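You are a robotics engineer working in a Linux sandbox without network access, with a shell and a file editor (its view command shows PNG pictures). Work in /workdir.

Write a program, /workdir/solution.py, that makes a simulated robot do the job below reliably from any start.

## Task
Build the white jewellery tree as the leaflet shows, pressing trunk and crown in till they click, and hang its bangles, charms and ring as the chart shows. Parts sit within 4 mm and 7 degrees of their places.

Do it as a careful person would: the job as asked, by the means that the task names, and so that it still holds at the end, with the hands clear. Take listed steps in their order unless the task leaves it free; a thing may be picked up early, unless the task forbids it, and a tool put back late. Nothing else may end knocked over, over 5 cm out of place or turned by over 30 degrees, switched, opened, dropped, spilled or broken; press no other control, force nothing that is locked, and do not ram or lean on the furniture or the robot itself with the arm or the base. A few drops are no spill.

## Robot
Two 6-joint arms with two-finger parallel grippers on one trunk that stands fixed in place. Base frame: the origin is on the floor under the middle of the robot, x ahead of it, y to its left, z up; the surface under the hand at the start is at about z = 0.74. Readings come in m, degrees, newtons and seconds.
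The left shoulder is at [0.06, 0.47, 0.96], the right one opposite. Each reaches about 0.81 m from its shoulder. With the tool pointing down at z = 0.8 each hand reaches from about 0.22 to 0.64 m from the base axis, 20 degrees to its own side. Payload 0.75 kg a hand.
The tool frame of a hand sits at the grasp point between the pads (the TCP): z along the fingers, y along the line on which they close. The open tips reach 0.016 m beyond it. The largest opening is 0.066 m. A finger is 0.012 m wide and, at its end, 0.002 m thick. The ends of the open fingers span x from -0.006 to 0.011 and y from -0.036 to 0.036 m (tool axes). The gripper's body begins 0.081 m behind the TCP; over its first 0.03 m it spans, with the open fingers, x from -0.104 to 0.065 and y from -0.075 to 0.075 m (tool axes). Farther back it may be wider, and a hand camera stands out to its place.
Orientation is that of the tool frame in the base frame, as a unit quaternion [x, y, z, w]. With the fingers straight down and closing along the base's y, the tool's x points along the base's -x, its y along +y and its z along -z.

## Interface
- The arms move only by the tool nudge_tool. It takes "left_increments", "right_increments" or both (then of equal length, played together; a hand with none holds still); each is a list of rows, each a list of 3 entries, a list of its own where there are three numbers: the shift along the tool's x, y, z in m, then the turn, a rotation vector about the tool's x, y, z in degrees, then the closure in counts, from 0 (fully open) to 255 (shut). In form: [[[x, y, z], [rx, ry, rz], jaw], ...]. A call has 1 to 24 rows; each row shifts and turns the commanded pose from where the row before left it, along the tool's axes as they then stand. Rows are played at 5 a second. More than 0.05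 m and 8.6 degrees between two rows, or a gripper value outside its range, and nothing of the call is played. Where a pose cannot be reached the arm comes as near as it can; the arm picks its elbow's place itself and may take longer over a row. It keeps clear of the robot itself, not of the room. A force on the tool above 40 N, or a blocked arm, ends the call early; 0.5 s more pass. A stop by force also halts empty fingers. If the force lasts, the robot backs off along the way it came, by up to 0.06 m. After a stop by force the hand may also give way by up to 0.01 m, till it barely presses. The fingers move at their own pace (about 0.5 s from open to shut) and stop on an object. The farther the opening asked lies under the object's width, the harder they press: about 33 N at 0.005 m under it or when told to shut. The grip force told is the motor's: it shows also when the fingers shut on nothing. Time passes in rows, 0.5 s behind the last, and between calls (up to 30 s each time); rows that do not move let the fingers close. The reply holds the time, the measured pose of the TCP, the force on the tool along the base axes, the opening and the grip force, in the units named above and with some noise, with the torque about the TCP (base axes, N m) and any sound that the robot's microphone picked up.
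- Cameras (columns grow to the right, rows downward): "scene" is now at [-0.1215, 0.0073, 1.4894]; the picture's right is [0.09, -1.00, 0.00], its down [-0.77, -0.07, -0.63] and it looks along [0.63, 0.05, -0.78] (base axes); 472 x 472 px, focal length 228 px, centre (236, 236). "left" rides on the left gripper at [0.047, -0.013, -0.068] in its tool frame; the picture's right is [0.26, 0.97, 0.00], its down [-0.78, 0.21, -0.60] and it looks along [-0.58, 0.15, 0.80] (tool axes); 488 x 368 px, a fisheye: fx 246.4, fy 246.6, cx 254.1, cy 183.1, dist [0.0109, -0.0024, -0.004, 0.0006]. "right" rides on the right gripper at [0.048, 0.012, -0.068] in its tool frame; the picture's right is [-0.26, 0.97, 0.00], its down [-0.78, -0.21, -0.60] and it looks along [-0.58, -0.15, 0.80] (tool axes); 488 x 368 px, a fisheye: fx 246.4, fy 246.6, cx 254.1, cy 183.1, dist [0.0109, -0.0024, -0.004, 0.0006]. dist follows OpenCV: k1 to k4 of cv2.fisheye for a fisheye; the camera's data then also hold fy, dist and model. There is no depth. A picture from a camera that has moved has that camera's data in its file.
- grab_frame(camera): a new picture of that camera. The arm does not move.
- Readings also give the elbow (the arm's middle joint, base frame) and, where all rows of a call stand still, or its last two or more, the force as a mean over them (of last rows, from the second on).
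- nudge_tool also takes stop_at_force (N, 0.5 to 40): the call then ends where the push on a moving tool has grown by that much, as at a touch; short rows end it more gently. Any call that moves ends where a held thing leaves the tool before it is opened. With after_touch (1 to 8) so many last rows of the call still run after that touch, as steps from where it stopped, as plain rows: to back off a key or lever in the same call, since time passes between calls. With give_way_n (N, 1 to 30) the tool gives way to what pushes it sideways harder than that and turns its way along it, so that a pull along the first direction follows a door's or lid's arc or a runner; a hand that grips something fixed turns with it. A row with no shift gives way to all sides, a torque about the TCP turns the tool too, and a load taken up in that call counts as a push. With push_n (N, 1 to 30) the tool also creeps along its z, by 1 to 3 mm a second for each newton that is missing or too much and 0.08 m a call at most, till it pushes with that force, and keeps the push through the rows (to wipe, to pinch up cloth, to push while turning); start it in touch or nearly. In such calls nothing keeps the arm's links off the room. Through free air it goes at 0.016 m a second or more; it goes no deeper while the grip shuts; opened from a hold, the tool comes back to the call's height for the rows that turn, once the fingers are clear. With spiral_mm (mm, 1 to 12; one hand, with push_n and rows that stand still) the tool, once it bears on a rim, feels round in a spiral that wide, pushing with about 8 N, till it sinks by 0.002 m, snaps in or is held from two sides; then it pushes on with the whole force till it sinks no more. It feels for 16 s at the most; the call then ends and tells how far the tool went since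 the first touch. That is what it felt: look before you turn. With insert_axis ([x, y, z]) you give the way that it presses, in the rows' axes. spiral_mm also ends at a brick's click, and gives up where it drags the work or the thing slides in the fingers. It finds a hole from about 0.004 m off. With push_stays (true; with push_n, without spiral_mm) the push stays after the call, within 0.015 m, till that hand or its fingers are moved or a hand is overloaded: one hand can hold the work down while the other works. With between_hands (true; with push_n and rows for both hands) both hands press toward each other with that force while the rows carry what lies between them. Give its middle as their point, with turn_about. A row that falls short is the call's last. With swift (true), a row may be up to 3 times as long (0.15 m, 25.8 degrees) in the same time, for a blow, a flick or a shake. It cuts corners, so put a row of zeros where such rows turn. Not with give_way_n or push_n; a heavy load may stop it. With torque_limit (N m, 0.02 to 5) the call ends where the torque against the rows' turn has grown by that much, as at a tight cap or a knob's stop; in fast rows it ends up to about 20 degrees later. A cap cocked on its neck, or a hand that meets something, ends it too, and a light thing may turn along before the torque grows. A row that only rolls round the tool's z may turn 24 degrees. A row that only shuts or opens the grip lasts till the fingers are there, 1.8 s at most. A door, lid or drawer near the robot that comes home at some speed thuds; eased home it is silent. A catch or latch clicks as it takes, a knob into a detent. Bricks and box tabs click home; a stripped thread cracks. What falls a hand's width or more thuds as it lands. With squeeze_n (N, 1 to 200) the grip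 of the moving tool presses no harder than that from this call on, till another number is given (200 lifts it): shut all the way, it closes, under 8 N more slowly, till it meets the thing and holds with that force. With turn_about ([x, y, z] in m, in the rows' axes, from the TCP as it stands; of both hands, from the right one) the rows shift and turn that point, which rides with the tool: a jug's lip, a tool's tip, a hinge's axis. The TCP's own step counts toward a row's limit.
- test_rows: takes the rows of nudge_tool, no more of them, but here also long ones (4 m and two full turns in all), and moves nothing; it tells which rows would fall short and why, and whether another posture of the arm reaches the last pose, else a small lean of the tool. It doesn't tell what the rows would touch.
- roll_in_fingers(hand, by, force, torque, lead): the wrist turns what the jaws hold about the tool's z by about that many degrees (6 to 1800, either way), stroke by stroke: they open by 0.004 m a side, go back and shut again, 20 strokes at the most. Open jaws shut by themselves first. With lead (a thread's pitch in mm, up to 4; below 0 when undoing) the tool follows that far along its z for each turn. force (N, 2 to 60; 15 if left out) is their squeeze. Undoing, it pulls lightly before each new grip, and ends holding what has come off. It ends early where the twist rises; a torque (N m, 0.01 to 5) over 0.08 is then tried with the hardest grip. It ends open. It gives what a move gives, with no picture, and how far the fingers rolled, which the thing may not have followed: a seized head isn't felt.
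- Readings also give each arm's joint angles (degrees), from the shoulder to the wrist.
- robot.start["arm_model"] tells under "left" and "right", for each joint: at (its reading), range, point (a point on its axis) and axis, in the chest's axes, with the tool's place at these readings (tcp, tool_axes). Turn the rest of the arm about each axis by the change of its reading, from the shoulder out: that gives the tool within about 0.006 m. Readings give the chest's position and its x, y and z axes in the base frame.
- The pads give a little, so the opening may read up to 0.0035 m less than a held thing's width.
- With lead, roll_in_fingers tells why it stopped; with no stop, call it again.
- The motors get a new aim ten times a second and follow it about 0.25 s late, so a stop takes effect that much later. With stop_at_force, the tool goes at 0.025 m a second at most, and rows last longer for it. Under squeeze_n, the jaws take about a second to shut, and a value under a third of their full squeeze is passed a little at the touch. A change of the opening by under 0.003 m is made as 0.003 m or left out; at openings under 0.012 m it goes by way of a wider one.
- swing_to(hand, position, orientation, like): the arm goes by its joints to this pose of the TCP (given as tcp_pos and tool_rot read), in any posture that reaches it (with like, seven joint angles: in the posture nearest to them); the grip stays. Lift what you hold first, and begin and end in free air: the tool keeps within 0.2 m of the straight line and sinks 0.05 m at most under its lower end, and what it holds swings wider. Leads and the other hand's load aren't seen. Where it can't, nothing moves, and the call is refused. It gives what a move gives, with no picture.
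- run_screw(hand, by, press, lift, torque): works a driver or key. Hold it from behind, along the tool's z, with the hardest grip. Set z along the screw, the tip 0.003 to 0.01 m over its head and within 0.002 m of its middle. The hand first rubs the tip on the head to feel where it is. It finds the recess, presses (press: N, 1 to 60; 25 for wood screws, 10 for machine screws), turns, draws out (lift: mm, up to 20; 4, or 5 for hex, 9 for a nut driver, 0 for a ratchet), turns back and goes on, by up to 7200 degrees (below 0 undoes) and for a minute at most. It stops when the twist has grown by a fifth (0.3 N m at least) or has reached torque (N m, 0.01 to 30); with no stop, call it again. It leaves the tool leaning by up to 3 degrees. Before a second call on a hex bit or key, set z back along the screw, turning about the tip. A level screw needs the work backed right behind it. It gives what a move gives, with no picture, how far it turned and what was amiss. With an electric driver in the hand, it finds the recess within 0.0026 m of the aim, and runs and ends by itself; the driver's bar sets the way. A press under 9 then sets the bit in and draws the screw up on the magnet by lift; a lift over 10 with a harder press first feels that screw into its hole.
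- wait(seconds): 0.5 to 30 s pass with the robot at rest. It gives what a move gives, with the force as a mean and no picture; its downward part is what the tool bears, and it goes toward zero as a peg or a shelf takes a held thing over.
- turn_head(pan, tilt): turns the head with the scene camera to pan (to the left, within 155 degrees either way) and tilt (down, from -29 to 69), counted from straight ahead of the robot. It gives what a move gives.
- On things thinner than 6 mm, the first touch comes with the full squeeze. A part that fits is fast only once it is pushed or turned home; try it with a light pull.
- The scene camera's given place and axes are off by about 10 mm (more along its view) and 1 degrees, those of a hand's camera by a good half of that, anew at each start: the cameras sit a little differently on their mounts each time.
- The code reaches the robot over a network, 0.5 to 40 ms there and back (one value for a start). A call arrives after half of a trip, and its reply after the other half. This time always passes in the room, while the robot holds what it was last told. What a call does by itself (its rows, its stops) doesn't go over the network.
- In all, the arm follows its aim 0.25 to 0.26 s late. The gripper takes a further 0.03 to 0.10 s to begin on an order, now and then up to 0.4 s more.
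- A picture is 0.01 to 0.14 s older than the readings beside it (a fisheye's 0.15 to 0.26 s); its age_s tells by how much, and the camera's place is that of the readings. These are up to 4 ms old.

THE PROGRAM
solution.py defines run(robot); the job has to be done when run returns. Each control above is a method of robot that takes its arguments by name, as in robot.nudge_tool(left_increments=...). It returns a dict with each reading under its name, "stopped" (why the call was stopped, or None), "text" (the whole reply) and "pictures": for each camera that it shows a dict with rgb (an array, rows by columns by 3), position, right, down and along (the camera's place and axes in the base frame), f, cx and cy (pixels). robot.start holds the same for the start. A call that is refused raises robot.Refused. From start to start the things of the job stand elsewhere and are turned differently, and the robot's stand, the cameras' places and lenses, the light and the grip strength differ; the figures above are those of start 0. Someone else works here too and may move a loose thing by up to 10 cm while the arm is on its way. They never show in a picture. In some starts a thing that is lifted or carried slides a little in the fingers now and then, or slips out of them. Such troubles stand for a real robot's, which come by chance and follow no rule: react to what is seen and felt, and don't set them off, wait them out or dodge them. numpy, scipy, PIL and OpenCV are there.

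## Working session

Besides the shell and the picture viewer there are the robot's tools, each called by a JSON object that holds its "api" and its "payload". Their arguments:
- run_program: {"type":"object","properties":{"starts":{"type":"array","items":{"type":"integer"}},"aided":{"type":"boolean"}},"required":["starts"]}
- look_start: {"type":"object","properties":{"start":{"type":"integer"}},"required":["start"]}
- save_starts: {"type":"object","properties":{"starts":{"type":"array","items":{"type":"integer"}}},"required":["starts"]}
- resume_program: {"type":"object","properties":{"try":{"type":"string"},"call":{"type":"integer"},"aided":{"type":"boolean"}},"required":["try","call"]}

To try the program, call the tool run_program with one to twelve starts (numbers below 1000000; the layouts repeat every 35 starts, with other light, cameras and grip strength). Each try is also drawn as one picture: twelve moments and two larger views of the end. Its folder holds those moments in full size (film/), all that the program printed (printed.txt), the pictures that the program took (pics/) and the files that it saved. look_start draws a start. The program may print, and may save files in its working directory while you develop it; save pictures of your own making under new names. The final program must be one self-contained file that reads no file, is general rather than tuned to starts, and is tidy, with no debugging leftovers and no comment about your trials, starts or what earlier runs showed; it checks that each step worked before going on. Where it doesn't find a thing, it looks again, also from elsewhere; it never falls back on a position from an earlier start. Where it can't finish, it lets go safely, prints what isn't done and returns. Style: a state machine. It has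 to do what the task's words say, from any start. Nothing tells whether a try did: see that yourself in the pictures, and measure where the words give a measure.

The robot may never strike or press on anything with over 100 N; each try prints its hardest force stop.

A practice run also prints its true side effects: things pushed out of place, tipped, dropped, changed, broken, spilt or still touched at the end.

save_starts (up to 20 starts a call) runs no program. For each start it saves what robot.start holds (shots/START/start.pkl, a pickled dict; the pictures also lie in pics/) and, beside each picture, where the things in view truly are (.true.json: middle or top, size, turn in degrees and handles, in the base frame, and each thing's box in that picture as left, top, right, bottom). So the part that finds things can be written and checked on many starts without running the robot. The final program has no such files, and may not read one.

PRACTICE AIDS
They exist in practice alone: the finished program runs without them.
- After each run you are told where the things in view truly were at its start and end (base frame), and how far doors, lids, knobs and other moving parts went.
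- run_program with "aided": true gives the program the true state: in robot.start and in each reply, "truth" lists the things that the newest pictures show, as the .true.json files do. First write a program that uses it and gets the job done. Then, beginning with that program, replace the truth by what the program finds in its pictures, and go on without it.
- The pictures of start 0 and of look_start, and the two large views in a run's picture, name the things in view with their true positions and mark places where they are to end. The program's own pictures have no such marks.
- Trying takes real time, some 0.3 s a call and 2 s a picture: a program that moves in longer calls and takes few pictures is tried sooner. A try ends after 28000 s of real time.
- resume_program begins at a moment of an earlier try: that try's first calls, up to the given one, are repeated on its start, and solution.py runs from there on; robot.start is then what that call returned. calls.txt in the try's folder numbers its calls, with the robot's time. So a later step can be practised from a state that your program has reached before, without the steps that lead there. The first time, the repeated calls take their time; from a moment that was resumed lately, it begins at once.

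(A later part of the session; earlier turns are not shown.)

```bash
cd /workdir && cat src/job.py
```

```text
# ---------------------------------------------------------------- the job

State = enum.Enum("State", "BEGIN SURVEY CHOOSE FIND PICK DRAW INSPECT HAND_OVER BRING INSERT PRESS HANG "
                           "RELEASE VERIFY RECOVER SET_DOWN REVIEW FINISH END")
MOST_SETBACKS, MOST_HANDOVERS, MOST_REVIEWS, MOST_ROUNDS = 8, 6, 8, 3


class Job:
    """The state machine. Each state is a method that gives the next state or raises a Setback."""

    def __init__(self, robot):
        self.scene, self.state, self.failed = Scene(robot), State.BEGIN, None
        self.part = self.grasp = self.turn = self.closing = self.last_place = self.mouth = None
        self.setbacks = self.handovers = self.reviews = 0
        self.shunned, self.early, self.shaken, self.reviewed = [], False, False, False

    def run(self):
        while self.state is not State.END:
            dev.checkpoint(self)
            try:
                self.state = getattr(self, self.state.name.lower())()
            except Setback as setback:
                print(f"{self.state.name.lower()}: {setback}")
                dev.note("SETBACK", self.state.name, setback)
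                self.setbacks += 1
                self.failed = self.failed if self.state is State.RECOVER else self.state
                self.state = State.RECOVER if self.setbacks < 2 * MOST_SETBACKS else State.END
        undone = [part.name for part in self.scene.parts if not part.placed]
        print("Not in place: " + ", ".join(undone) if undone else "The tree is built and hung.")

    # Getting to know the table

    def begin(self):
        scene = self.scene
        for arm in scene.arms:
            arm.ease()
            arm.travel([PARKED], stay=True)
        view = scene.picture("scene")
        if not find_tray(scene, view):
            scene.arms[0].call(scene.robot.turn_head, pan=(0, 15, -15)[self.setbacks % 3], tilt=50)
            raise Setback("the tray is not in sight")
        dev.note("tray", scene.tray.T[:3, 3] * 1e3)
        view.set_balance(np.median(white_samples(view, scene.foot) + [np.ones(3)], 0))
        find_signs(scene, view)
        for arm in scene.arms:
            arm.travel([rad([0, 8 - 4 * self.setbacks, 90, 0, 92, 0])], stay=True)
            if not find_mount(scene, arm):
                raise Setback(f"the {arm.hand} camera does not show its fingers")
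            dev.note("mount", twist(inv(MOUNT[arm.hand]) @ arm.mount) * U)
        for part in scene.parts:
            part.found = part.presume_in_slot(scene.tray)
        return State.SURVEY

    def survey(self):
        scene = self.scene
        box = scene.tray.T[:3, 3] + WORKTOP
        views = scan(scene, box, 0.26)
        dev.note("views", len(views), [arm.balance for arm in scene.arms])
        if self.part:
            rebase(scene, views)
        for sign in scene.signs:
            refit(scene, views, sign.doubt((20, 12, 0), (0, 0, 7)))
        for part in scene.parts:
            if not part.placed:
                part.found = part.presume_in_slot(scene.tray) and refit(scene, views, part) > 0
        hunt(scene, views, box)
        if self.part and not self.part.found:
            raise Setback(f"the {self.part.name} is nowhere to be seen")
        return State.FIND if self.part else State.CHOOSE

    # One part after the other

    def choose(self):
        """Take the next part in the leaflet's order, but first move aside any that it would shut in."""
        scene = self.scene
        self.setbacks, self.shunned, self.grasp, self.last_place = 0, [], None, None
        if self.shaken and self.reviews < MOST_REVIEWS:
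            self.part = None
            return State.REVIEW
        waiting = [part for part in scene.parts if not part.placed and part.times_given_up < MOST_ROUNDS]
        for part in waiting:
            part.support, part.seat = part.home
        due = min((part for part in waiting if part.support is scene.foot or part.support.placed),
                  key=lambda part: part.times_given_up, default=None)
        shut_in = (part for part in waiting if due and due.peg and part is not due and part.found and not part.parent
                   and not part.times_given_up and part.middle[0] > scene.foot.T[0, 3] - 0.08
                   and Planner(scene, part).shut_in_by(due))
        self.part = next(shut_in, due)
        self.early = self.part is not due
        if self.part is None:
            return State.FINISH if self.reviewed or self.reviews >= MOST_REVIEWS else State.REVIEW
        self.reviewed = False
        return State.PICK if self.part.found and self.part.parent is scene.tray else State.FIND

    def find(self):
        scene, part, arm = self.scene, self.part, self.holder
        place, self.last_place = part.middle if part.found else self.last_place, None
        if not (part.found and examine(scene, part)) and place is not None:
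            box = np.array([place - 0.09, place + 0.09] if arm else [np.r_[place[:2] - 0.13, TABLE], place + mm(130, 130, 30)])
            hunt(scene, scan(scene, box, 0.2), box)
            part.found = part.found and examine(scene, part)
        if not arm:
            return State.PICK if part.found else State.SURVEY
        if not part.found:
            part.parent, part.local, part.found = arm.tool, inv(self.grasp["T"]), True
            return State.SET_DOWN
        self.note_hold(arm)
        return State.INSPECT

    def pick(self):
        part, planner, self.handovers = self.part, self.planner(0.0004 * min(self.setbacks, 4)), 0
        part.support, part.seat = part.home
        choice = None if self.early else planner.first_grasp()
        if choice is None and planner.divert():
            choice = planner.first_grasp()
        if choice is None:
            self.setbacks += 2
            raise Setback(f"no hand can take the {part.name}")
        dev.note("plan", choice[0].hand, dev.cost, "home" if part.homeward else part.seat[:3, 3] * 1e3)
        lifts, mouth = planner.lifts(), part.T[2, 3] if part.stands else None
        self.take(*choice)
        self.holder.way_out, self.mouth = [shifted(self.holder.tool.T, lift) for lift in lifts], mouth
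        return State.DRAW

    def draw(self):
        """Bring the held part into free air. A peg is eased out of its socket, where it would jam."""
        part, arm = self.part, self.holder
        start, tip, moves = arm.tool.T, apply(part.local, -part.peg * EZ), [np.zeros(3)]
        while self.mouth and apply(arm.tool.T, tip)[2] < self.mouth + 0.001:
            if len(moves) > 7 and moves[-1][2] - moves[-8][2] < 0.002:
                part.attach(None)
                self.let_go(arm)
                raise Setback(f"the {part.name} does not come out")
            slow = len(moves) > 1 and moves[-1][2] - moves[-2][2] < 0.0015
            arm.correct(shifted(start, moves[-1] * [-0.7, -0.7, 1] + 0.005 * EZ), tip, 0.001 * slow)
            moves.append(apply(arm.tool.T, tip) - apply(start, tip))
            dev.note("drawn", (apply(arm.tool.T, tip) - apply(start, tip)) * 1e3, "%.1f" % gap(start, arm.tool.T)[1], arm.reply[arm.hand + "_contact_force"])
        self.mouth = None
        arm.withdraw()
        dev.note("rose", (arm.tool.T - start)[:3, 3] * 1e3, arm.reply[arm.hand + "_contact_force"])
        return State.INSPECT

    def inspect(self):
        arm = self.holder
        self.check_hold(arm, slip=2)
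        planner = self.planner(0.003)
        if self.part.hides_turn:
            self.show_peg(planner)
        cost = planner.placing(arm, present_grasp(arm))[0][0]
        dev.note("place cost %.1f" % cost)
        return State.BRING if cost < 25 + 5 * max(self.handovers - 2, 0) else State.HAND_OVER

    def hand_over(self):
        scene, giver = self.scene, self.holder
        self.handovers += 1
        cost, grasp, joints = self.planner(0.001).passing(giver, present_grasp(giver)[0])
        if not joints or self.handovers > MOST_HANDOVERS:
            self.handovers = MOST_HANDOVERS - 2
            return State.INSPECT if self.part.homeward and self.planner(0.003).divert() else State.SET_DOWN
        dev.note("pass", "%.1f" % cost, *deg(joints).round())
        scene.move(giver, joints[0])
        self.check_hold(giver)
        self.take(giver.other, grasp, joints[1])
        self.let_go(giver)
        return State.INSPECT

    def bring(self):
        scene, part, arm = self.scene, self.part, self.holder
        cost, form, q = self.planner(0.003).placing(arm, present_grasp(arm))
        self.turn = inv(part.goal) @ form[0]
        first = self.tool_for(part.way[0])
        scene.move(arm, arm.follow([blend(self.tool_for(part.way[-1]), first, s) for s in (0.3, 0.6, 1)], q[0])[-1])
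        own = unit((part.goal[:3, 3] - arm.camera()[:3, 3])[:2])
        stops = part.goal[:3, 3] + part.way @ part.support.T[:3, :3].T + 0.004 * EZ
        points = np.vstack([np.resize(stops, (12, 3)), part.beads[spread_out(part.beads[:, :3], 8), :3]])
        tools = [self.tool_for(offset) for a, b in itertools.pairwise(part.way[::-1]) for offset in (a, (a + b) / 2)]
        coming = arm.follow(tools + [backed(tools[0], back) for back in (STANDOFF / 2, STANDOFF)])
        scene.take_post(arm.other, points, 0.11 if part.peg else 0.15,
                        lambda sights: 5 * np.abs(sights[:, :2] @ own) + 6 * np.abs(sights[:, 2] + 0.45), 0, coming)
        return State.INSERT if part.peg else State.HANG

    def insert(self):
        part, arm = self.part, self.holder
        arm.heard_click, arm.way_out, heights, tip = False, [arm.tool.T], [], -part.peg * EZ
        self.mouth = part.goal[2, 3]
        for _ in range(26):
            self.check_approach()
            *aside, height = self.offset()
            depth, tilt = part.peg - height, gap(part.T, part.goal @ self.turn)[1]
            dev.note("at", self.offset() * 1e3, "tilt %.1f" % tilt, arm.reply[arm.hand + "_contact_force"][2], arm.urge[1])
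            balks = sum(earlier - height < 0.0008 for earlier in heights)
            if norm(aside) < 0.003 and height < (0.009 if part.clicks else 0.001 + 0.0005 * min(balks, 3)):
                return State.PRESS if part.clicks else State.RELEASE
            if balks > 6:
                break
            if depth < -0.006 or norm(aside) > 0.003 or depth < 0.001 and (norm(aside) > 0.002 or tilt > 3):
                arm.settle(self.tool_for((part.peg + 0.0035) * EZ), 0.0013, apply(part.T, tip))
                heights = []
                continue
            if depth < 0.003:
                aim = self.tool_for((height - 0.002) * EZ, (0, 0, 0, 3, -3, 6, -6)[balks])
            else:
                aim = shifted(blend(arm.tool.T, self.tool_for(height * EZ), 0.5), -0.003 * EZ)
            stir = (0.0013 + 0.0003 * min(balks, 3)) * (0.0002 < depth < 0.003 or balks > 0)
            arm.correct(aim, apply(part.local, tip), stir, firm=bool(depth > 0.001 or balks))
            heights += [height] * bool(depth > -0.0025)
        raise Setback(f"the {part.name} does not go in")

    def press(self):
        part, arm = self.part, self.holder
        for force in range(2, 36, 4):
            if arm.heard_click:
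                return State.RELEASE
            arm.push(self.tool_for(max(self.offset()[2] - 0.004, 0) * EZ), -min(force, 30) * part.support.T[:3, 2])
            dev.note("pushed", force, self.offset() * 1e3, arm.reply[arm.hand + "_contact_force"], arm.opening)
        arm.rest()
        self.check_approach()
        if self.offset()[2] > 0.0008:
            raise Setback(f"the {part.name} does not click")
        return State.RELEASE

    def hang(self):
        part, arm = self.part, self.holder
        for k, offset in enumerate(part.way):
            self.check_approach()
            dev.note("at", self.offset() * 1e3)
            if k or norm(self.offset() - offset) > part.slack:
                arm.way_out.insert(0, arm.tool.T)
                within = min(part.slack, 0.002) if k == len(part.way) - 1 else part.slack
                arm.glide(self.tool_for(offset), within, part.T[:3, 3], pace=0.007)
        return State.RELEASE

    def release(self):
        part, arm = self.part, self.holder
        arm.rest()
        part.attach(part.support)
        self.let_go(arm)
        turns = self.turn @ part.symmetries
        part.local = part.seat @ turns[np.trace(turns, axis1=1, axis2=2).argmax()]
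        return State.VERIFY

    def verify(self):
        scene, part = self.scene, self.part
        part.doubt(*((1.5, 3) if part.peg else (4, 8)))
        if not scene.watch(part, *scene.arms) or not part.sits():
            examine(scene, part)
        dev.note("VERIFY", part.name, part.found, part.sits(), self.offset() * 1e3, twist(inv(part.nearest_turn(part.goal)) @ part.T) * U)
        if not (part.found and part.sits()):
            self.last_place = part.middle
            raise Setback(f"the {part.name} does not sit in its place")
        part.placed = part.homeward
        part.times_given_up += not (part.homeward or self.early)
        return State.CHOOSE

    # When something has gone wrong, and at the end

    def recover(self):
        scene, part, holder = self.scene, self.part, self.holder
        if holder:
            holder.rest(3)
            if holder.opening < 0.3 * self.grasp["width"] - 0.0005:
                holder.held, part.found, self.last_place, self.mouth = None, False, part.middle, None
        if self.failed in (State.DRAW, State.INSERT, State.PRESS, State.HANG):
            self.shunned.append(self.grasp["T"])
        if self.holder and self.mouth:
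            self.draw()
        for arm in scene.arms:
            if arm.jaw == 255 and not arm.held:
                arm.set_jaws(arm.opening + JAW_SLACK)
            arm.withdraw()
            if arm.heard_fall:
                arm.heard_fall, self.shaken, scene.misfits = False, True, 3
        spent = self.setbacks >= MOST_SETBACKS
        if part is None:
            return State.FINISH if spent else self.failed
        if scene.misfits > 2 or self.setbacks == 3:
            rebase(scene, scan(scene, scene.foot.T[:3, 3] + [mm(-150, -120, -30), mm(50, 120, 0)], 0.26))
        if self.holder:
            if spent or self.setbacks % 4 == 0:
                return State.SET_DOWN if spent else State.HAND_OVER
            return State.FIND if self.failed is State.INSPECT else State.INSPECT
        part.times_given_up += spent
        return State.CHOOSE if spent else State.FIND

    def set_down(self):
        part, arm = self.part, self.holder
        joints = self.planner(0).resting_place(arm)
        if joints is None:
            raise Setback(f"there is no room to put the {part.name} down")
        self.scene.move(arm, joints)
        arm.way_out = [arm.tool.T]
        arm.glide(shifted(arm.tool.T, -LIFT), pace=0.007)
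        part.attach(None)
        self.let_go(arm, shifted(arm.tool.T, LIFT))
        raise Setback(f"the {part.name} had to be put down")

    def review(self):
        scene, views = self.scene, []
        self.reviews += 1
        for arm, height in itertools.product(scene.arms, (0.05, 0.15, 0.25)):
            points = scene.foot.T[:3, 3] + grid((-0.05, 0.05), SIDE[arm.hand] * mm(0, -70, -140), (height - 0.05, height + 0.05))
            if scene.take_post(arm, points, 0.22, lambda sights: 6 * np.abs(sights[:, 2] + 0.3) - 3 * sights[:, 0]):
                views.append(scene.look(arm))
        amiss = []
        for part in [part for part in scene.parts if part.placed and not part.clicks]:
            if not (refit(scene, views, part.doubt(1.5, 3)) and part.sits()) and not (examine(scene, part) and part.sits()):
                amiss.append(part)
            dev.note("REVIEW", part.name, part.found, part.sits(), twist(inv(part.nearest_turn(part.goal)) @ part.T) * U)
        for part in amiss:
            part.placed = False
            if any(other.placed and other.support is part and other not in amiss for other in scene.parts):
                part.times_given_up = MOST_ROUNDS
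        self.shaken, self.reviewed = False, True
        return State.CHOOSE

    def finish(self):
        for arm in self.scene.arms:
            self.scene.move(arm, PARKED)
        return State.END

    # Steps that the states share

    @property
    def holder(self):
        return next((arm for arm in self.scene.arms if arm.held), None)

    def planner(self, lenience):
        return Planner(self.scene, self.part, self.shunned, lenience)

    def tool_for(self, offset, twisted=0):
        """The tool pose that holds the part at an offset from its place."""
        part = self.part
        return shifted(part.goal @ self.turn @ yawed(0, twisted), part.support.T[:3, :3] @ offset) @ inv(part.local)

    def offset(self):
        """How far the part, or the tip of its peg, is from its place, in the support's axes."""
        part = self.part
        return (apply(part.T, -part.peg * EZ) - apply(part.goal, -part.peg * EZ)) @ part.support.T[:3, :3]

    def note_hold(self, arm):
        self.part.attach(arm.tool)
        arm.held, arm.other.held, arm.way_out, self.closing = self.part, None, [], self.part.local[1, :3]

    def check_hold(self, *arms, beside=(), slip=1):
        """Measure the part in the hand. It turns far more easily about the closing axis than across it."""
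        part, pinch = self.part, self.holder.tool.T @ pose(PINCH)
        part.doubt(0, 0).loosen(slip, (1 + slip / 2, 3 * slip, 1 + slip / 2), pinch)
        part.expected = pinch @ pose(R=rot(cross(part.local[:3, :3] @ self.closing, EY))) @ inv(pinch) @ part.T
        for support in beside:
            support.loosen(0.1, 0.3 * (support is not self.scene.foot), support.T)
        if not self.scene.watch(part, *arms, beside=beside):
            raise Setback(f"the {part.name} is not seen in the hand")
        if np.trace(part.cov[3:, 3:]) < rad(0.7) ** 2:
            self.closing = part.local[1, :3]

    def check_approach(self):
        """Measure the held part against its support, with both cameras."""
        support = self.part.support
        self.check_hold(self.holder, self.holder.other, beside=[support] * self.part.homeward)
        if support.missed and self.part.homeward:
            self.scene.misfits += 2
            raise Setback(f"the place of the {self.part.name} is not seen")

    def show_peg(self, planner):
        """Hold the part's peg up to the other hand's camera, to see how it is turned."""
        part, arm = self.part, self.holder
        turn = rot(rad(35) * EY)
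        viewer = pose(-0.135 * turn @ SIGHT - turn @ arm.other.mount[:3, 3], turn)
        _, *joints = planner.meeting(arm, present_grasp(arm)[0], {"T": viewer})
        if joints[0] is None:
            raise Setback(f"the peg of the {part.name} cannot be shown")
        for each, q in zip((arm, arm.other), joints):
            self.scene.move(each, q)
        arm.other.set_jaws(FULL_OPENING)
        part.doubt(1.5, (3, 3, 60))
        if not self.scene.watch(part, arm, arm.other, starts=np.outer(rad([-36, -18, 18, 36]), np.r_[0, 0, 0, EZ])):
            raise Setback(f"the peg of the {part.name} is not seen")
        self.note_hold(arm)

    def widest(self, arm, tool, width):
        """The widest opening for which there is room at a grasp."""
        tools, part = np.array([backed(tool, back) for back in (0, 0.015, 0.03)]), self.part
        openings = np.minimum(width + JAW_SLACK + mm(0, 6, 14), FULL_OPENING)
        room = np.array([[space.hand_room(tools, opening).min() for opening in openings]
                         for space in (self.scene.space(arm, part), Space(arm, part.beads, []))])
        return openings[(room >= np.minimum(room[:, :1], 0.008) - 0.0005).all(0)].max()

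    def take(self, arm, grasp, q):
        scene, part = self.scene, self.part
        try:
            arm.set_jaws(self.widest(arm, part.T @ grasp["T"], grasp["width"]), rest=0)
            scene.move(arm, arm.follow([backed(part.T @ grasp["T"], back) for back in (0.025, STANDOFF)], q)[-1])
            planned, arm.way_out = part.T @ grasp["T"], [arm.tool.T]
            for back, within in ((0.02, 0.003), (0, 0.0015)):
                part.loosen(1, 1)
                seen, target = scene.watch(part, arm), part.T @ grasp["T"]
                roomy = scene.space(arm, part).hand_room(target[None], arm.opening)[0] > 0.005
                if not seen or max(np.divide(gap(planned, target), (0.02, 20) if roomy else (0.007, 10))) > 1:
                    raise Setback(f"the {part.name} is not where it was")
                arm.glide(backed(target, back), within, pace=0.008)
            arm.set_jaws(0, rest=0)
            arm.rest(4)
            dev.note("grip", arm.hand, arm.opening, grasp["width"], arm.reply[arm.hand + "_grip_force"], apply(grasp["T"], mm(3, 0, 9)) * 1e3)
            if not 0.5 * grasp["width"] - 0.0012 < arm.opening < grasp["width"] + 0.004:
                raise Setback(f"the fingers have missed the {part.name}")
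        except Setback:
            self.shunned.append(grasp["T"])
            raise
        self.grasp = grasp
        self.note_hold(arm)

    def let_go(self, arm, clear=None):
        self.mouth = None
        arm.held, arm.way_out = None, [backed(arm.tool.T, STANDOFF) if clear is None else clear]
        arm.set_jaws(self.widest(arm, arm.tool.T, arm.opening + 0.002), rest=2)
        arm.withdraw()


def run(robot):
    Job(robot).run()
```

```bash
cd /workdir && cp -r src tmp/src_ctx8 && cat src/arm.py src/scene.py
```

```text
# ------------------------------------------------------------------ an arm

class Setback(Exception):
    """A step has not worked; the state machine decides how to go on."""


LEVERS = np.array([0.65, 0.65, 0.45, 0.15, 0.2, 0.08])
PARKED = rad([-6, -20, 95, 0, 80, 0])
URGE, STRAIGHT_WRIST = rad([0.04, 0.15, 0.15]), rad(6)
STIFFNESS = np.array([250, 190, 420, 60, 60, 20])


def friction_lead(q, heading=0):
    """How far the aims of the three big joints have to lead them: they sag and drag the more, the more they bear."""
    fore = q[1] + q[2]
    reach = np.sin(q[1] + UPPER_LEAN), np.sin(fore), np.sin(fore) * np.cos(q[4]) + np.cos(fore) * np.sin(q[4]) * np.cos(q[3])
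    load = np.array([[0, 0, 0], [0.52, 0.36, 0.12], [0, 0.75, 0.25]]) @ reach
    sag, drag = load * [0, 1.81, 0.49] + [0, 0.13, 0], np.abs(load) * [0, 1.12, 0.27] + [0.15, 0.38, 0.3]
    return rad(np.r_[heading * drag - sag, 0, 0, 0])


class Arm:
    """Drives one arm, and learns from its camera where the tool truly is.

    The errors are those of the arm's stand (6), of its joint readings (6), of the tool
    in the present posture (6) and of the camera's mount (6), kept by a Kalman filter.
    """

    PLAY = slice(12, 18)
    SPREAD = np.r_[mm(15, 15, 3), rad([0.4, 0.4, 0.6]), rad([1, 1, 1, 2.5, 2, 2.5]),
                   mm(0.5, 0.5, 0.5), rad([0.15] * 3), mm(0.3, 0.5, 0.3), rad([0.2] * 3)]

    def __init__(self, robot, hand):
        self.robot, self.hand, self.gripper = robot, hand, Gripper(hand)
        self.errors, self.cov = np.zeros(24), np.diag(self.SPREAD ** 2)
        self.mount, self.field, self.whites = MOUNT[hand], None, [np.ones(3)] * 3
        self.tool, self.other, self.held, self.jaw = Node(np.eye(4)), None, None, 0
        self.q = read_joints(hand, robot.start)
        self.aim, self.heading, self.urge, self.way_out = self.q.copy(), np.zeros(3), np.zeros(3), []
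        self.heard_click = self.heard_fall = False
        self.read(robot.start)

    @property
    def balance(self):
        return np.median(self.whites, 0)

    # What the readings mean

    def read(self, reply):
        q = read_joints(self.hand, reply)
        fade = np.ones(24)
        fade[self.PLAY] = 0.98 * math.exp(-norm(q - self.q) / 0.8)
        self.errors *= fade
        self.cov = self.cov * np.outer(fade, fade) + np.diag((1 - fade ** 2) * self.SPREAD ** 2)
        self.q, self.reply, self.opening = q, reply, reply[self.hand + "_opening"]
        self.tool.local = self.tool_at(q)

    def _stand(self, errors):
        return pose(SHOULDER[self.hand]) @ untwist(errors) @ pose(-SHOULDER[self.hand])

    def tool_at(self, q, errors=None):
        errors = self.errors if errors is None else errors
        return self._stand(errors) @ forward(self.hand, q + errors[6:12]) @ untwist(errors[self.PLAY])

    def camera(self, errors=None):
        errors = self.errors if errors is None else errors
        return self.tool_at(self.q, errors) @ untwist(errors[18:]) @ self.mount

    def camera_slopes(self):
        back = inv(self.camera())
        return np.array([twist(back @ self.camera(self.errors + step)) / 1e-5 for step in 1e-5 * np.eye(24)]).T

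    def camera_node(self):
        node, slopes = Node(self.camera()), self.camera_slopes()
        node.cov = slopes @ self.cov @ slopes.T
        return node

    def learn(self, seen):
        """Take in the camera pose that a picture has shown, fitted with camera_node as its prior."""
        for _ in range(2):
            slopes = self.camera_slopes()
            expected = slopes @ self.cov @ slopes.T
            gain = self.cov @ slopes.T @ np.linalg.inv(expected)
            self.errors += gain @ twist(inv(self.camera()) @ seen.T)
        values, vectors = np.linalg.eigh(self.cov - gain @ (expected - seen.cov) @ gain.T)
        self.cov = vectors * np.maximum(values, 1e-9) @ vectors.T
        self.tool.local = self.tool_at(self.q)

    def solve(self, T):
        """Joint readings of both postures for true tool poses, and their room to the limits."""
        q, room = postures(self.hand, inv(self._stand(self.errors)) @ T @ inv(untwist(self.errors[self.PLAY])))
        return q - self.errors[6:12], room

    def follow(self, poses, like=None):
        """The joint path through tool poses, keeping the present posture or a given one."""
        path = [self.q if like is None else like]
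        for choices in self.solve(np.array(poses))[0]:
            choices = path[-1] + (choices - path[-1] + np.pi) % (2 * np.pi) - np.pi
            path.append(choices[norm(choices - path[-1], axis=1).argmin()])
        return path[1:]

    def links(self, q):
        """Beads that fill the forearm and the wrist."""
        elbow, wrist, _, T = chain(self.hand, q + self.errors[6:12])
        centres = np.stack([elbow + s * (wrist - elbow) for s in np.linspace(0, 1, 8)]
                           + [wrist + 0.035 * T[..., :3, 2]], -2)
        return np.concatenate([apply(self._stand(self.errors), centres), np.full(centres.shape[:-1] + (1,), 0.055)], -1)

    def beads(self, q=None):
        q, hand = self.q if q is None else q, self.gripper.beads(self.opening)
        return np.vstack([np.c_[apply(self.tool_at(q), hand[:, :3]), hand[:, 3] + 0.002], self.links(q)])

    # Moving

    def call(self, control, **arguments):
        try:
            reply = control(**arguments)
        except self.robot.Refused as refusal:
            raise Setback(f"a move of the {self.hand} arm was refused: {refusal}") from None
        self.read(reply)
        self.other.read(reply)
        sounds = str(reply.get("heard"))
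        self.heard_click |= "snap" in sounds or "click" in sounds
        if "thud" in sounds:
            self.heard_fall = True
            self.ease()
            raise Setback("something has fallen")
        return reply

    def nudge(self, rows):
        return self.call(self.robot.nudge_tool, **{self.hand + "_increments": rows})

    def still(self, count):
        return [[[0, 0, 0], [0, 0, 0], self.jaw]] * count

    def swing(self, aim):
        T = forward(self.hand, aim)
        reply = self.call(self.robot.swing_to, hand=self.hand, position=T[:3, 3].tolist(),
                          orientation=Rotation.from_matrix(T[:3, :3]).as_quat().tolist(),
                          like=np.insert(deg(aim), 2, 0).tolist())
        self.aim = np.array(aim)
        return reply

    def ease(self):
        """Command the pose at which the arm stays where it is without pressing."""
        self.heading = np.zeros(3)
        self.swing(self.q + friction_lead(self.q))

    def rest(self, rows=1):
        """Take the lead off the joints, so that the arm neither presses nor creeps."""
        self.heading = np.zeros(3)
        self.play([self.q + friction_lead(self.q)], rows)

    def play(self, aims, rest=0):
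        """Command joint aims in turn: by rows, but by swings where the wrist passes through straight."""
        rows, skipped = [], 0
        for k, aim in enumerate(aims):
            if abs(aim[4]) < STRAIGHT_WRIST and skipped < 3 and k < len(aims) - 1:
                skipped += 1
            elif skipped or aim[4] * self.aim[4] < 0:
                self._send(rows)
                self._check(self.swing(aim))
                rows, skipped = [], 0
            else:
                distance, angle = gap(forward(self.hand, self.aim), forward(self.hand, aim))
                poses = forward(self.hand, np.linspace(self.aim, aim, 2 + int(max(distance / 0.046, angle / 8))))
                steps = [twist(inv(A) @ B) for A, B in itertools.pairwise(poses)]
                rows += [[step[:3].tolist(), deg(step[3:]).tolist(), self.jaw] for step in steps]
                self.aim = np.array(aim)
        self._send(rows + self.still(rest))
        distance, angle = gap(forward(self.hand, self.aim), forward(self.hand, self.q))
        if distance > 0.1 or angle > 12 or abs(self.aim[3] - self.q[3]) > rad(90):
            self.ease()
            raise Setback(f"the {self.hand} arm has not followed its path")

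    def _send(self, rows):
        for first in range(0, len(rows), 24):
            self._check(self.nudge(rows[first:first + 24]))

    def _check(self, reply):
        if reply["stopped"] or "out of reach" in reply["text"]:
            self.ease()
            raise Setback(reply["stopped"] or f"the {self.hand} arm has fallen short")

    def travel(self, path, pace=0.035, stay=False):
        """Go through joint waypoints, leading each big joint by what its friction takes.

        An arm that is to stay gives up that lead at the end, for it would creep on.
        """
        aims, last, turned = [], self.q, self.q[:3]
        for a, b in itertools.pairwise([self.q] + list(path)):
            distance, angle = np.sum([gap(*pair) for pair in itertools.pairwise(self.tool_at(np.linspace(a, b, 5)))], 0)
            count = 1 + int(max(distance / pace, angle / 7.5, deg(np.abs(b - a).max()) / 12))
            for q in np.linspace(a, b, count + 1)[1:]:
                moved = np.abs(q[:3] - turned) > rad(0.1)
                heading = np.where(moved, np.sign(q[:3] - turned), self.heading)
                if heading[1] != self.heading[1] and not stay:
                    aims.append(last + friction_lead(last, 0.7 * heading))
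                aims.append(q + friction_lead(q, heading))
                self.heading, turned, last = heading, np.where(moved, q[:3], turned), q
        self.urge, self.heading = np.zeros(3), self.heading * (not stay)
        self.play(aims + [aims[-1], last + friction_lead(last)] * stay, rest=1 + stay)
        dev.note("stay" if stay else "travel", self.hand, deg(q), deg(self.q - q), heading, deg(aims[-1] - q)[:3], "miss %.1f" % (1e3 * gap(self.tool_at(last), self.tool.T)[0]))
        self._expect(gap(self.tool_at(last), self.tool.T)[0] < (0.02 if stay else 0.01))

    def _expect(self, arrived):
        if not arrived:
            self.rest()
            raise Setback(f"the {self.hand} arm is held up")

    def _miss(self, target, point):
        T = self.tool.T
        return np.r_[apply(target, point) - apply(T, point), 0.035 * rotvec(target[:3, :3] @ T[:3, :3].T)]

    def correct(self, target, point, stir=0, firm=False):
        """One small step that brings a point of the tool's frame to where a target pose puts it.

        The shoulder and elbow are rough when they turn back, so the wrist stands in where it can;
        a firm step is made from the shoulder. Stirring, the point also goes once round a small level circle.
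        """
        miss, J = self._miss(target, point), jacobian(self.hand, self.q + self.errors[6:12])
        J = np.vstack([J[:3] + cross(J[3:].T, self.tool.T[:3, :3] @ point).T, 0.035 * J[3:]])
        options = []
        for shoulder, elbow in itertools.product((0, 1)[firm:], (0, 1)):
            A = J * [1, shoulder, elbow, 1, 1, 1]
            step = np.linalg.solve(A.T @ A + 5e-5 * np.eye(6), A.T @ miss)
            reversals = np.sum((np.sign(step[1:3]) != self.heading[1:]) * [shoulder, elbow])
            options.append((norm(A @ step - miss) + 5e-4 * reversals + 1e-4 * (shoulder + elbow), step))
        step = min(options, key=lambda option: option[0])[1]
        before, lead, driven = self.q, (self.aim - self.q) * [1, 1, 1, 0.6, 0.6, 0.6], np.abs(step[:3]) > rad(0.02)
        usual = friction_lead(self.q, np.sign(step[:3]))
        for j in np.flatnonzero(driven):
            if np.sign(step[j]) != self.heading[j]:
                self.heading[j], self.urge[j] = np.sign(step[j]), 0
                lead[j] += 0.85 * (usual[j] - lead[j])
            else:
                lead[j] = usual[j] + self.heading[j] * self.urge[j] * URGE[j]
        A = J * [1, 0, 0, 1, 1, 1] * np.c_[[1, 1, 0.5, 1, 1, 1]]
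        circle = stir * compass(6)[:6 * bool(stir)] @ np.linalg.solve(A.T @ A + 3e-3 * np.eye(6), A[:3].T).T
        self.play(self.q + step + lead + np.vstack([circle, np.zeros(6)]), rest=1)
        progress = (self.q - before)[:3] * self.heading / (np.abs(step[:3]) + 1e-9)
        self.urge = np.clip(self.urge + driven * ((progress < 0.3) - 3 * (progress > 0.7)), 0, 8)
        dev.note("settle", self.hand, miss * 1e3, "step", deg(step[:3]), "got", deg(self.q - before)[:3], "lead", deg(self.aim - self.q), self.urge)

    def settle(self, target, within=0.001, point=None, tries=5):
        """Correct until a point that rides with the tool is where the target pose puts it."""
        point = np.zeros(3) if point is None else apply(inv(self.tool.T), point)
        for _ in range(tries):
            if norm(self._miss(target, point).reshape(2, 3), axis=1).max() < within:
                break
            self.correct(target, point)
        self._expect(norm(self._miss(target, point)[:3]) < within + 0.004)

    def glide(self, target, within=None, point=None, pace=0.012):
        """Move the tool in a straight line; with a tolerance, settle there."""
        start = self.tool.T
        count = 1 + int(gap(start, target)[0] / pace)
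        self.travel(self.follow([blend(start, target, (k + 1) / count) for k in range(count)]), 1.2 * pace)
        if within:
            self.settle(target, within, point)

    def withdraw(self):
        """Go through the tool poses that lead from close quarters back into free air."""
        while self.way_out:
            self.glide(self.way_out.pop(0), pace=0.007)
            if not self.way_out:
                self.rest()

    def push(self, target, force):
        """Aim at a tool pose, with each joint wound up by its share of a force."""
        q = self.follow([target])[0]
        lead = jacobian(self.hand, q)[:3].T @ force / STIFFNESS
        self.heading = np.sign(q - self.q)[:3]
        share = np.clip((q - self.q)[:3] / rad(0.3), -1, 1)
        share[1] = self.heading[1] = 1
        self.play([q + lead + friction_lead(q, share)], rest=1)

    def set_jaws(self, opening, rest=3):
        self.jaw = int(np.clip(round(255 * (1 - opening / FULL_OPENING)), 0, 255))
        if rest:
            self.nudge(self.still(rest))


# --------------------------------------------------------------- free space

class Space:
    """What one arm has to keep clear of: beads, boxes and the table."""

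    FAR = 0.03

    def __init__(self, arm, beads, boxes, load=None):
        self.arm, self.beads, self.boxes = arm, beads, boxes
        self.load = np.zeros((0, 4)) if load is None else load
        groups = [beads[beads[:, 3] < 0.005], beads[(beads[:, 3] >= 0.005) & (beads[:, 3] < 0.02)],
                  beads[beads[:, 3] >= 0.02]]
        self.trees = [(cKDTree(group[:, :3]), np.r_[group[:, 3], 0]) for group in groups if len(group)]

    def from_boxes(self, points):
        distance = points[..., 2] - TABLE
        for back, half, top in self.boxes:
            low = points[..., 2] < top + 0.09
            out = np.abs(apply(back, points[low])) - half
            distance[low] = np.minimum(distance[low], np.maximum(np.maximum(out[:, 0], out[:, 1]), out[:, 2]))
< truncated lines 306-322 >
....array_split(tools, 1 + len(tools) // 200):
            least = (self.from_boxes(apply_each(T, hand[:, :3])) - hand[:, 3]).min(1)
            local = np.float32(self.beads[:, :3]) @ np.float32(T[:, :3, :3]) - np.float32(T[:, None, :3, 3] @ T[:, :3, :3])
            out = np.abs(local - np.float32([-0.023, 0, -0.075])) - np.float32([0.093, 0.078, 0.094])
            i, k = np.nonzero(np.maximum(np.maximum(out[..., 0], out[..., 1]), out[..., 2]) < self.beads[:, 3] + self.FAR)
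            np.minimum.at(least, i, self.arm.gripper.distance(local[i, k], opening) - self.beads[k, 3])
            room.append(least)
        return np.minimum(np.concatenate(room), self.FAR)

    def room(self, q, opening=None):
        """The room around the arm, the gripper and its load in each of some postures."""
        if not len(q):
            return np.zeros(0)
        tools, links = self.arm.tool_at(q), self.arm.links(q)
        room = np.minimum(self.hand_room(tools, self.arm.opening if opening is None else opening),
                          self.around(links[..., :3], links[..., 3]))
        if len(self.load):
            room = np.minimum(room, self.around(apply_each(tools, self.load[:, :3]), self.load[:, 3]))
        return room

    def blocks(self, eye, points):
        """Which points cannot be seen from the eye."""
        rays, centres = points - eye, self.beads[:, :3] - eye
        ahead = centres @ unit(rays).T
        along = np.clip(ahead, 0, norm(rays, axis=1) - 0.014)
        hit = along * (2 * ahead - along) > np.c_[dot(centres, centres) - (self.beads[:, 3] + 0.003) ** 2]
        return hit.any(0) | (self.from_boxes(eye + np.linspace(0.1, 0.95, 18)[:, None, None] * rays) < 0).any(0)

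    def way_clear(self, q):
        """Small steps from a posture out to where there is ample room."""
        way, room = [q], self.room(q[None])[0]
        while room < 0.026 and len(way) < 15:
            steps = np.clip(way[-1] + 0.01 * unit(random.normal(size=(60, 6))) / LEVERS, JOINT_LOW, JOINT_HIGH)
            rooms = self.room(steps)
            if rooms.max() < room + 0.0003:
                break
            way, room = way + [steps[rooms.argmax()]], rooms.max()
        return way

    def route(self, goal):
        """Joint waypoints to a goal, found by two random trees; None where there is no way."""
        ends, margin = np.array([self.arm.q, goal]), 0.025
        end_room = np.maximum(self.room(ends), 0)

        def advance(a, b):
            """The farthest free posture on the line from a to b."""
            line = np.linspace(a, b, 2 + int(norm((b - a) * LEVERS) / 0.012))
            for chunk in np.array_split(line[1:], 1 + len(line) // 24):
                near_ends = end_room - 0.002 + 8 * margin * norm((chunk[:, None] - ends) * LEVERS, axis=2)
                for q, free in zip(chunk, self.room(chunk) > np.minimum(margin, near_ends.min(1))):
                    if not free:
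                        return a
                    a = q
            return b

        if advance(ends[0], goal) is goal:
            return [goal]
        trees = [[self.way_clear(q)] for q in ends]
        for k in range(600):
            margin, ways = np.interp(k, (100, 500), (0.025, 0.007)), [None, None]
            detour = rad(random.normal([-8, -25, 8, 0, 0, 0], [20, 18, 25, 30, 35, 35])) * random.uniform(0.3, 1.6)
            target = np.clip(ends[0] + random.uniform(-0.1, 1.1) * (ends[1] - ends[0]) + detour, JOINT_LOW, JOINT_HIGH)
            for side in (k % 2, 1 - k % 2):
                way = trees[side][norm((np.array([way[-1] for way in trees[side]]) - target) * LEVERS, axis=1).argmin()]
                target = advance(way[-1], target)
                ways[side] = way + [target]
                if target is not way[-1]:
                    trees[side].append(ways[side])
            if ways[0][-1] is ways[1][-1]:
                stops = [q for a, b in itertools.pairwise(ways[0] + ways[1][-2::-1]) for q in np.linspace(a, b, 4)[1:]]
                path = [ends[0]]
                while stops:
                    skip = next(k for k in reversed(range(len(stops))) if not k or advance(path[-1], stops[k]) is stops[k])
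                    path, stops = path + [stops[skip]], stops[skip + 1:]
                return path[1:]
        return None


# ---------------------------------------------------------------- the scene

SIGHT = unit([-0.26, 0, 0.96])


def posture_cost(q, room):
    """Dislike of joint limits and of a straight wrist; endless beyond the limits."""
    cost = 2 * ramp(room, rad(12), 0) + 2 * ramp(np.abs(q[..., 4]), rad(20), rad(5))
    return np.where((room > 0) & (np.abs(q[..., 4]) > 1.5 * STRAIGHT_WRIST), cost, np.inf)


class Scene:
    """Both arms, and all that they have seen of the table."""

    def __init__(self, robot):
        self.robot = robot
        self.arms = [Arm(robot, hand) for hand in HANDS]
        self.arms[0].other, self.arms[1].other = self.arms[::-1]
        self.tray = Node(pose([0.45, 0, TABLE]), tray_shape())
        self.foot = Node(pose(mm(*FOOT_PLACE)), foot_shape(), self.tray).doubt([1, 1, 0.05], [0.02, 0.02, 0.5])
        self.room = [Node(np.eye(4), stand_shape()), Node(np.eye(4), surroundings_shape(), self.tray)]
        self.parts, self.signs, self.misfits = kit(self.foot), [], 0

    def bodies(self):
        return [self.tray, self.foot] + self.signs + [part for part in self.parts if part.found]

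    def space(self, arm, without=None, alone=False):
        """The room that an arm has; `alone` leaves out the other arm, which can be moved away."""
        other = arm.other
        left_out = (without, arm.held, other.held if alone else None)
        beads = [body.beads for body in self.bodies() if body not in left_out]
        boxes = [(inv(body.T @ pose(box[:3])), box[3:], apply(body.T, box[:3])[2] + box[5])
                 for body in self.bodies() + self.room if not len(body.shape.beads) for box in body.shape.boxes]
        load = None
        if arm.held and arm.held is not without:
            load = np.c_[apply(arm.held.local, arm.held.shape.beads[:, :3]), arm.held.shape.beads[:, 3]]
        return Space(arm, np.vstack(beads + ([] if alone else [other.beads()])), boxes, load)

    def solids(self):
        """The space that all known things take up, without the robot."""
        return self.space(self.arms[0], alone=True)

    def move(self, arm, goal):
        """Bring an arm to a posture through free air, sending the other away if it is in the way."""
        space, other = self.space(arm), arm.other
        crowded = space.room(goal[None]) < min(0.02, self.space(arm, alone=True).room(goal[None])[0] - 0.001)
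        path = None if crowded and not other.held else space.route(goal)
        if path is None and not other.held and norm(other.q - PARKED) > 0.2:
            other.travel(self.space(other).route(PARKED) or [other.q], stay=True)
            path = self.space(arm).route(goal)
        if path is None:
            raise Setback(f"the {arm.hand} arm has no free way")
        arm.way_out = []
        arm.travel(path, stay=True)

    # Looking

    def picture(self, camera, node=None, balance=(1, 1, 1)):
        view = View(self.robot.grab_frame(camera=camera)["pictures"][camera], node, balance)
        for arm in self.arms:
            for corners in arm.gripper.pieces(arm.opening)[:5 if arm.hand == camera else None]:
                view.cover(apply(arm.tool.T, corners))
            if arm.hand != camera:
                links, cube = arm.links(arm.q)[:, :3], 0.04 * grid(*[(-1, 1)] * 3)
                for a, b in ((SHOULDER[arm.hand], links[0]), (links[0], links[-2]), links[-2:]):
                    view.cover(np.vstack([a + cube, b + cube]))
        return view

    def look(self, arm):
        """Take a picture with a hand, and learn from the fixed things in it where the hand is."""
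        view = self.picture(arm.hand, arm.camera_node(), arm.balance)
        stem = [self.foot] + [part for part in self.parts if part.placed and part.clicks]
        for part in stem[1:]:
            part.loosen(0.05, 0.1, part.T)
        if locate([(view, mark) for mark in [self.tray] + stem], [view.node] + stem, self.bodies(), 0.38, 12):
            arm.learn(view.node)
            self.misfits = self.misfits + 1 if self.foot.missed else self.misfits // 2
        else:
            self.misfits += view.sees(apply(self.tray.T, self.tray.shape.samples[:, :3]), 0.4).mean() > 0.15
        view.node, view.arm = arm.camera_node(), arm
        if len(arm.whites) < 150:
            arm.whites += white_samples(view, self.foot)
        return view

    def vantage(self, arm, points, distance, dislike, height=0.0, coming=()):
        """A posture in free air from which the hand's camera sees some points, or None.

        It keeps well clear of the other arm's coming postures, and looks past the first of them.
        """
        count, target = 3000, points.mean(0)
        tools = random_poses(count)
        sights, stretch = tools[:, :3, :3] @ SIGHT, random.uniform(0, 1, count) ** 2
        eyes = target - sights * distance * (1 + stretch[:, None])
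        tools[:, :3, 3] = eyes - tools[:, :3, :3] @ arm.mount[:3, 3]
        q, room = arm.solve(tools)
        cost = posture_cost(q, room) + 2 * norm((q - arm.q) * LEVERS, axis=2) + (dislike(sights) + 3 * stretch)[:, None]
        q, cost = q[np.arange(count), cost.argmin(1)], cost.min(1)
        cost[apply_each(tools, np.vstack(arm.gripper.pieces(FULL_OPENING)))[..., 2].min(1) < TABLE + height] = np.inf
        spaces = [self.space(arm)] + [Space(arm, arm.other.beads(each), []) for each in coming]
        best, least = None, np.inf
        for rank, some in enumerate(np.argsort(cost)[:600].reshape(15, -1)):
            some = some[cost[some] < least - 0.25 * rank]
            for space, margin in zip(spaces, [0.022] + [0.029] * len(coming)):
                some = some[space.room(q[some], FULL_OPENING) > margin]
            for k in some:
                seen = arm.field.shows(arm.field.pixels(apply(inv(tools[k] @ arm.mount), points)), 1.0)
                seen &= ~np.any([space.blocks(eyes[k], points) for space in spaces[:2]], 0)
                total = cost[k] + (25 if len(coming) else 10) * np.mean(~seen)
                best, least = (q[k], total) if total < least else (best, least)
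        dev.note("vantage", arm.hand, "%.1f" % least)
        return best

    def take_post(self, arm, *wishes):
        """Bring a hand to a vantage and open it; says whether there was one. Without one the arm is parked."""
        goal = self.vantage(arm, *wishes)
        self.move(arm, PARKED if goal is None else goal)
        if arm.jaw:
            arm.set_jaws(FULL_OPENING)
        return goal is not None

    def look_anew(self, arm, points, distance, views, height=0.0):
        """A view down on some points from another side than earlier views had, or None."""
        middle = points.mean(0)
        earlier = [unit(middle - view.eye) for view in views if view.sees(middle, 2 * distance)]

        def dislike(sights):
            return 8 * np.abs(sights[:, 2] + 0.9) + sum(4 * ramp(norm(sights - old, axis=1), 0.7, 0) for old in earlier)

        return self.look(arm) if self.take_post(arm, points, distance, dislike, height) else None

    def watch(self, part, *arms, beside=(), starts=()):
        """Fit a part, and others beside it, to new pictures; says how well they bear it out."""
        views, parent = [self.look(arm) for arm in arms], part.parent
        for view in views:
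            if view.arm.held is part:
                part.attach(view.node)
        bodies = [part, *beside]
        share = locate(list(itertools.product(views, bodies)), bodies + [view.node for view in views],
                       self.bodies(), part.least_share, 8, starts, stray=4)
        for view in views if share else ():
            view.arm.learn(view.node)
        part.attach(parent)
        part.expected = None
        return share


def locate(pairs, free, occluders, least_share, least_weight, starts=(), stray=1):
    """Fit nodes, searching within the doubt of the first; gives the share of it that edges bear out.

    Where that fits poorly, the first node may stray by so many times its doubt, if it gains well by that.
    If it is not seen, the share is 0 and the nodes stay as they were.
    """
    node, saved, doubt = free[0], [each.local for each in free], free[0].cov
    outlines = [o for o in (Outline(view, body, occluders) for view, body in pairs) if len(o.uv)]
    if not outlines:
        return 0.0
    slopes = np.vstack([o.slopes(node) for o in outlines])
    blur, results = np.sqrt(np.mean(dot(slopes @ doubt, slopes))), []
    for scale in sorted({1, stray}):
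        steps = [np.zeros(6), *starts]
        if scale > 1 and max(result[1] for result in results) > 0.6:
            break
        if blur * scale > 3:
            guesses = 1.3 * scale * random.multivariate_normal(np.zeros(6), doubt, 3000)
            steps += list(guesses[np.argsort(-search(outlines, node, guesses, 4))[:4]])
        for step in steps:
            node.cov = doubt * scale ** 2
            fitted, cov = fit(pairs, free, occluders, (12, 8, 4, 2.5) if blur * scale > 2 else (6, 3), step)
            share, weight = agreement(fitted, node if node.shape else None)
            share *= weight > least_weight
            results.append((share - 0.12 * (scale > 1), share, fitted, cov, [each.local for each in free]))
            for each, local in zip(free, saved):
                each.local, node.cov = local, doubt
            if share > 0.7 and not len(starts):
                break
    merit, share, fitted, cov, poses = max(results, key=lambda result: result[0])
    dev.note("locate", getattr(node, "name", "camera"), "blur %.1f share %.2f w %.0f" % (blur, share, agreement(fitted, node if node.shape else None)[1]), merit > least_share, "STRAY from %.2f" % results[0][1] if merit < share else "", twist(inv(saved[0]) @ poses[0]) * U, np.sqrt(np.diag(cov))[:6] * U, "|", *["%.2f/%.0f" % agreement(fitted, b) for b in dict.fromkeys(b for _, b in pairs) if b is not node])
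    dev.show(list(dict.fromkeys(v for v, _ in pairs))[-2:], fitted, getattr(node, "name", "camera"))
    for _, body in pairs:
        borne_out, weight = agreement(fitted, body)
        body.missed = weight > 25 and borne_out < 0.2
    if merit <= least_share:
        return 0.0
    for k, each in enumerate(free):
        each.local, each.cov = poses[k], cov[6 * k:6 * k + 6, 6 * k:6 * k + 6]
    return share


def white_samples(view, foot):
    """Colours of the white foot's top, scaled to their mean."""
    points = apply(foot.T, grid(mm(-45, -25, 15, 30), np.linspace(-0.08, 0.08, 10), [0]))
    uv = view.project(points)
    colours = np.float32(view.raw[view.cells(uv[view.shows(uv, 1.0)])])
    colours = colours[(colours.min(1) > 70) & (colours.max(1) < 252)]
    return list(colours.mean(1, keepdims=True) / colours)
```

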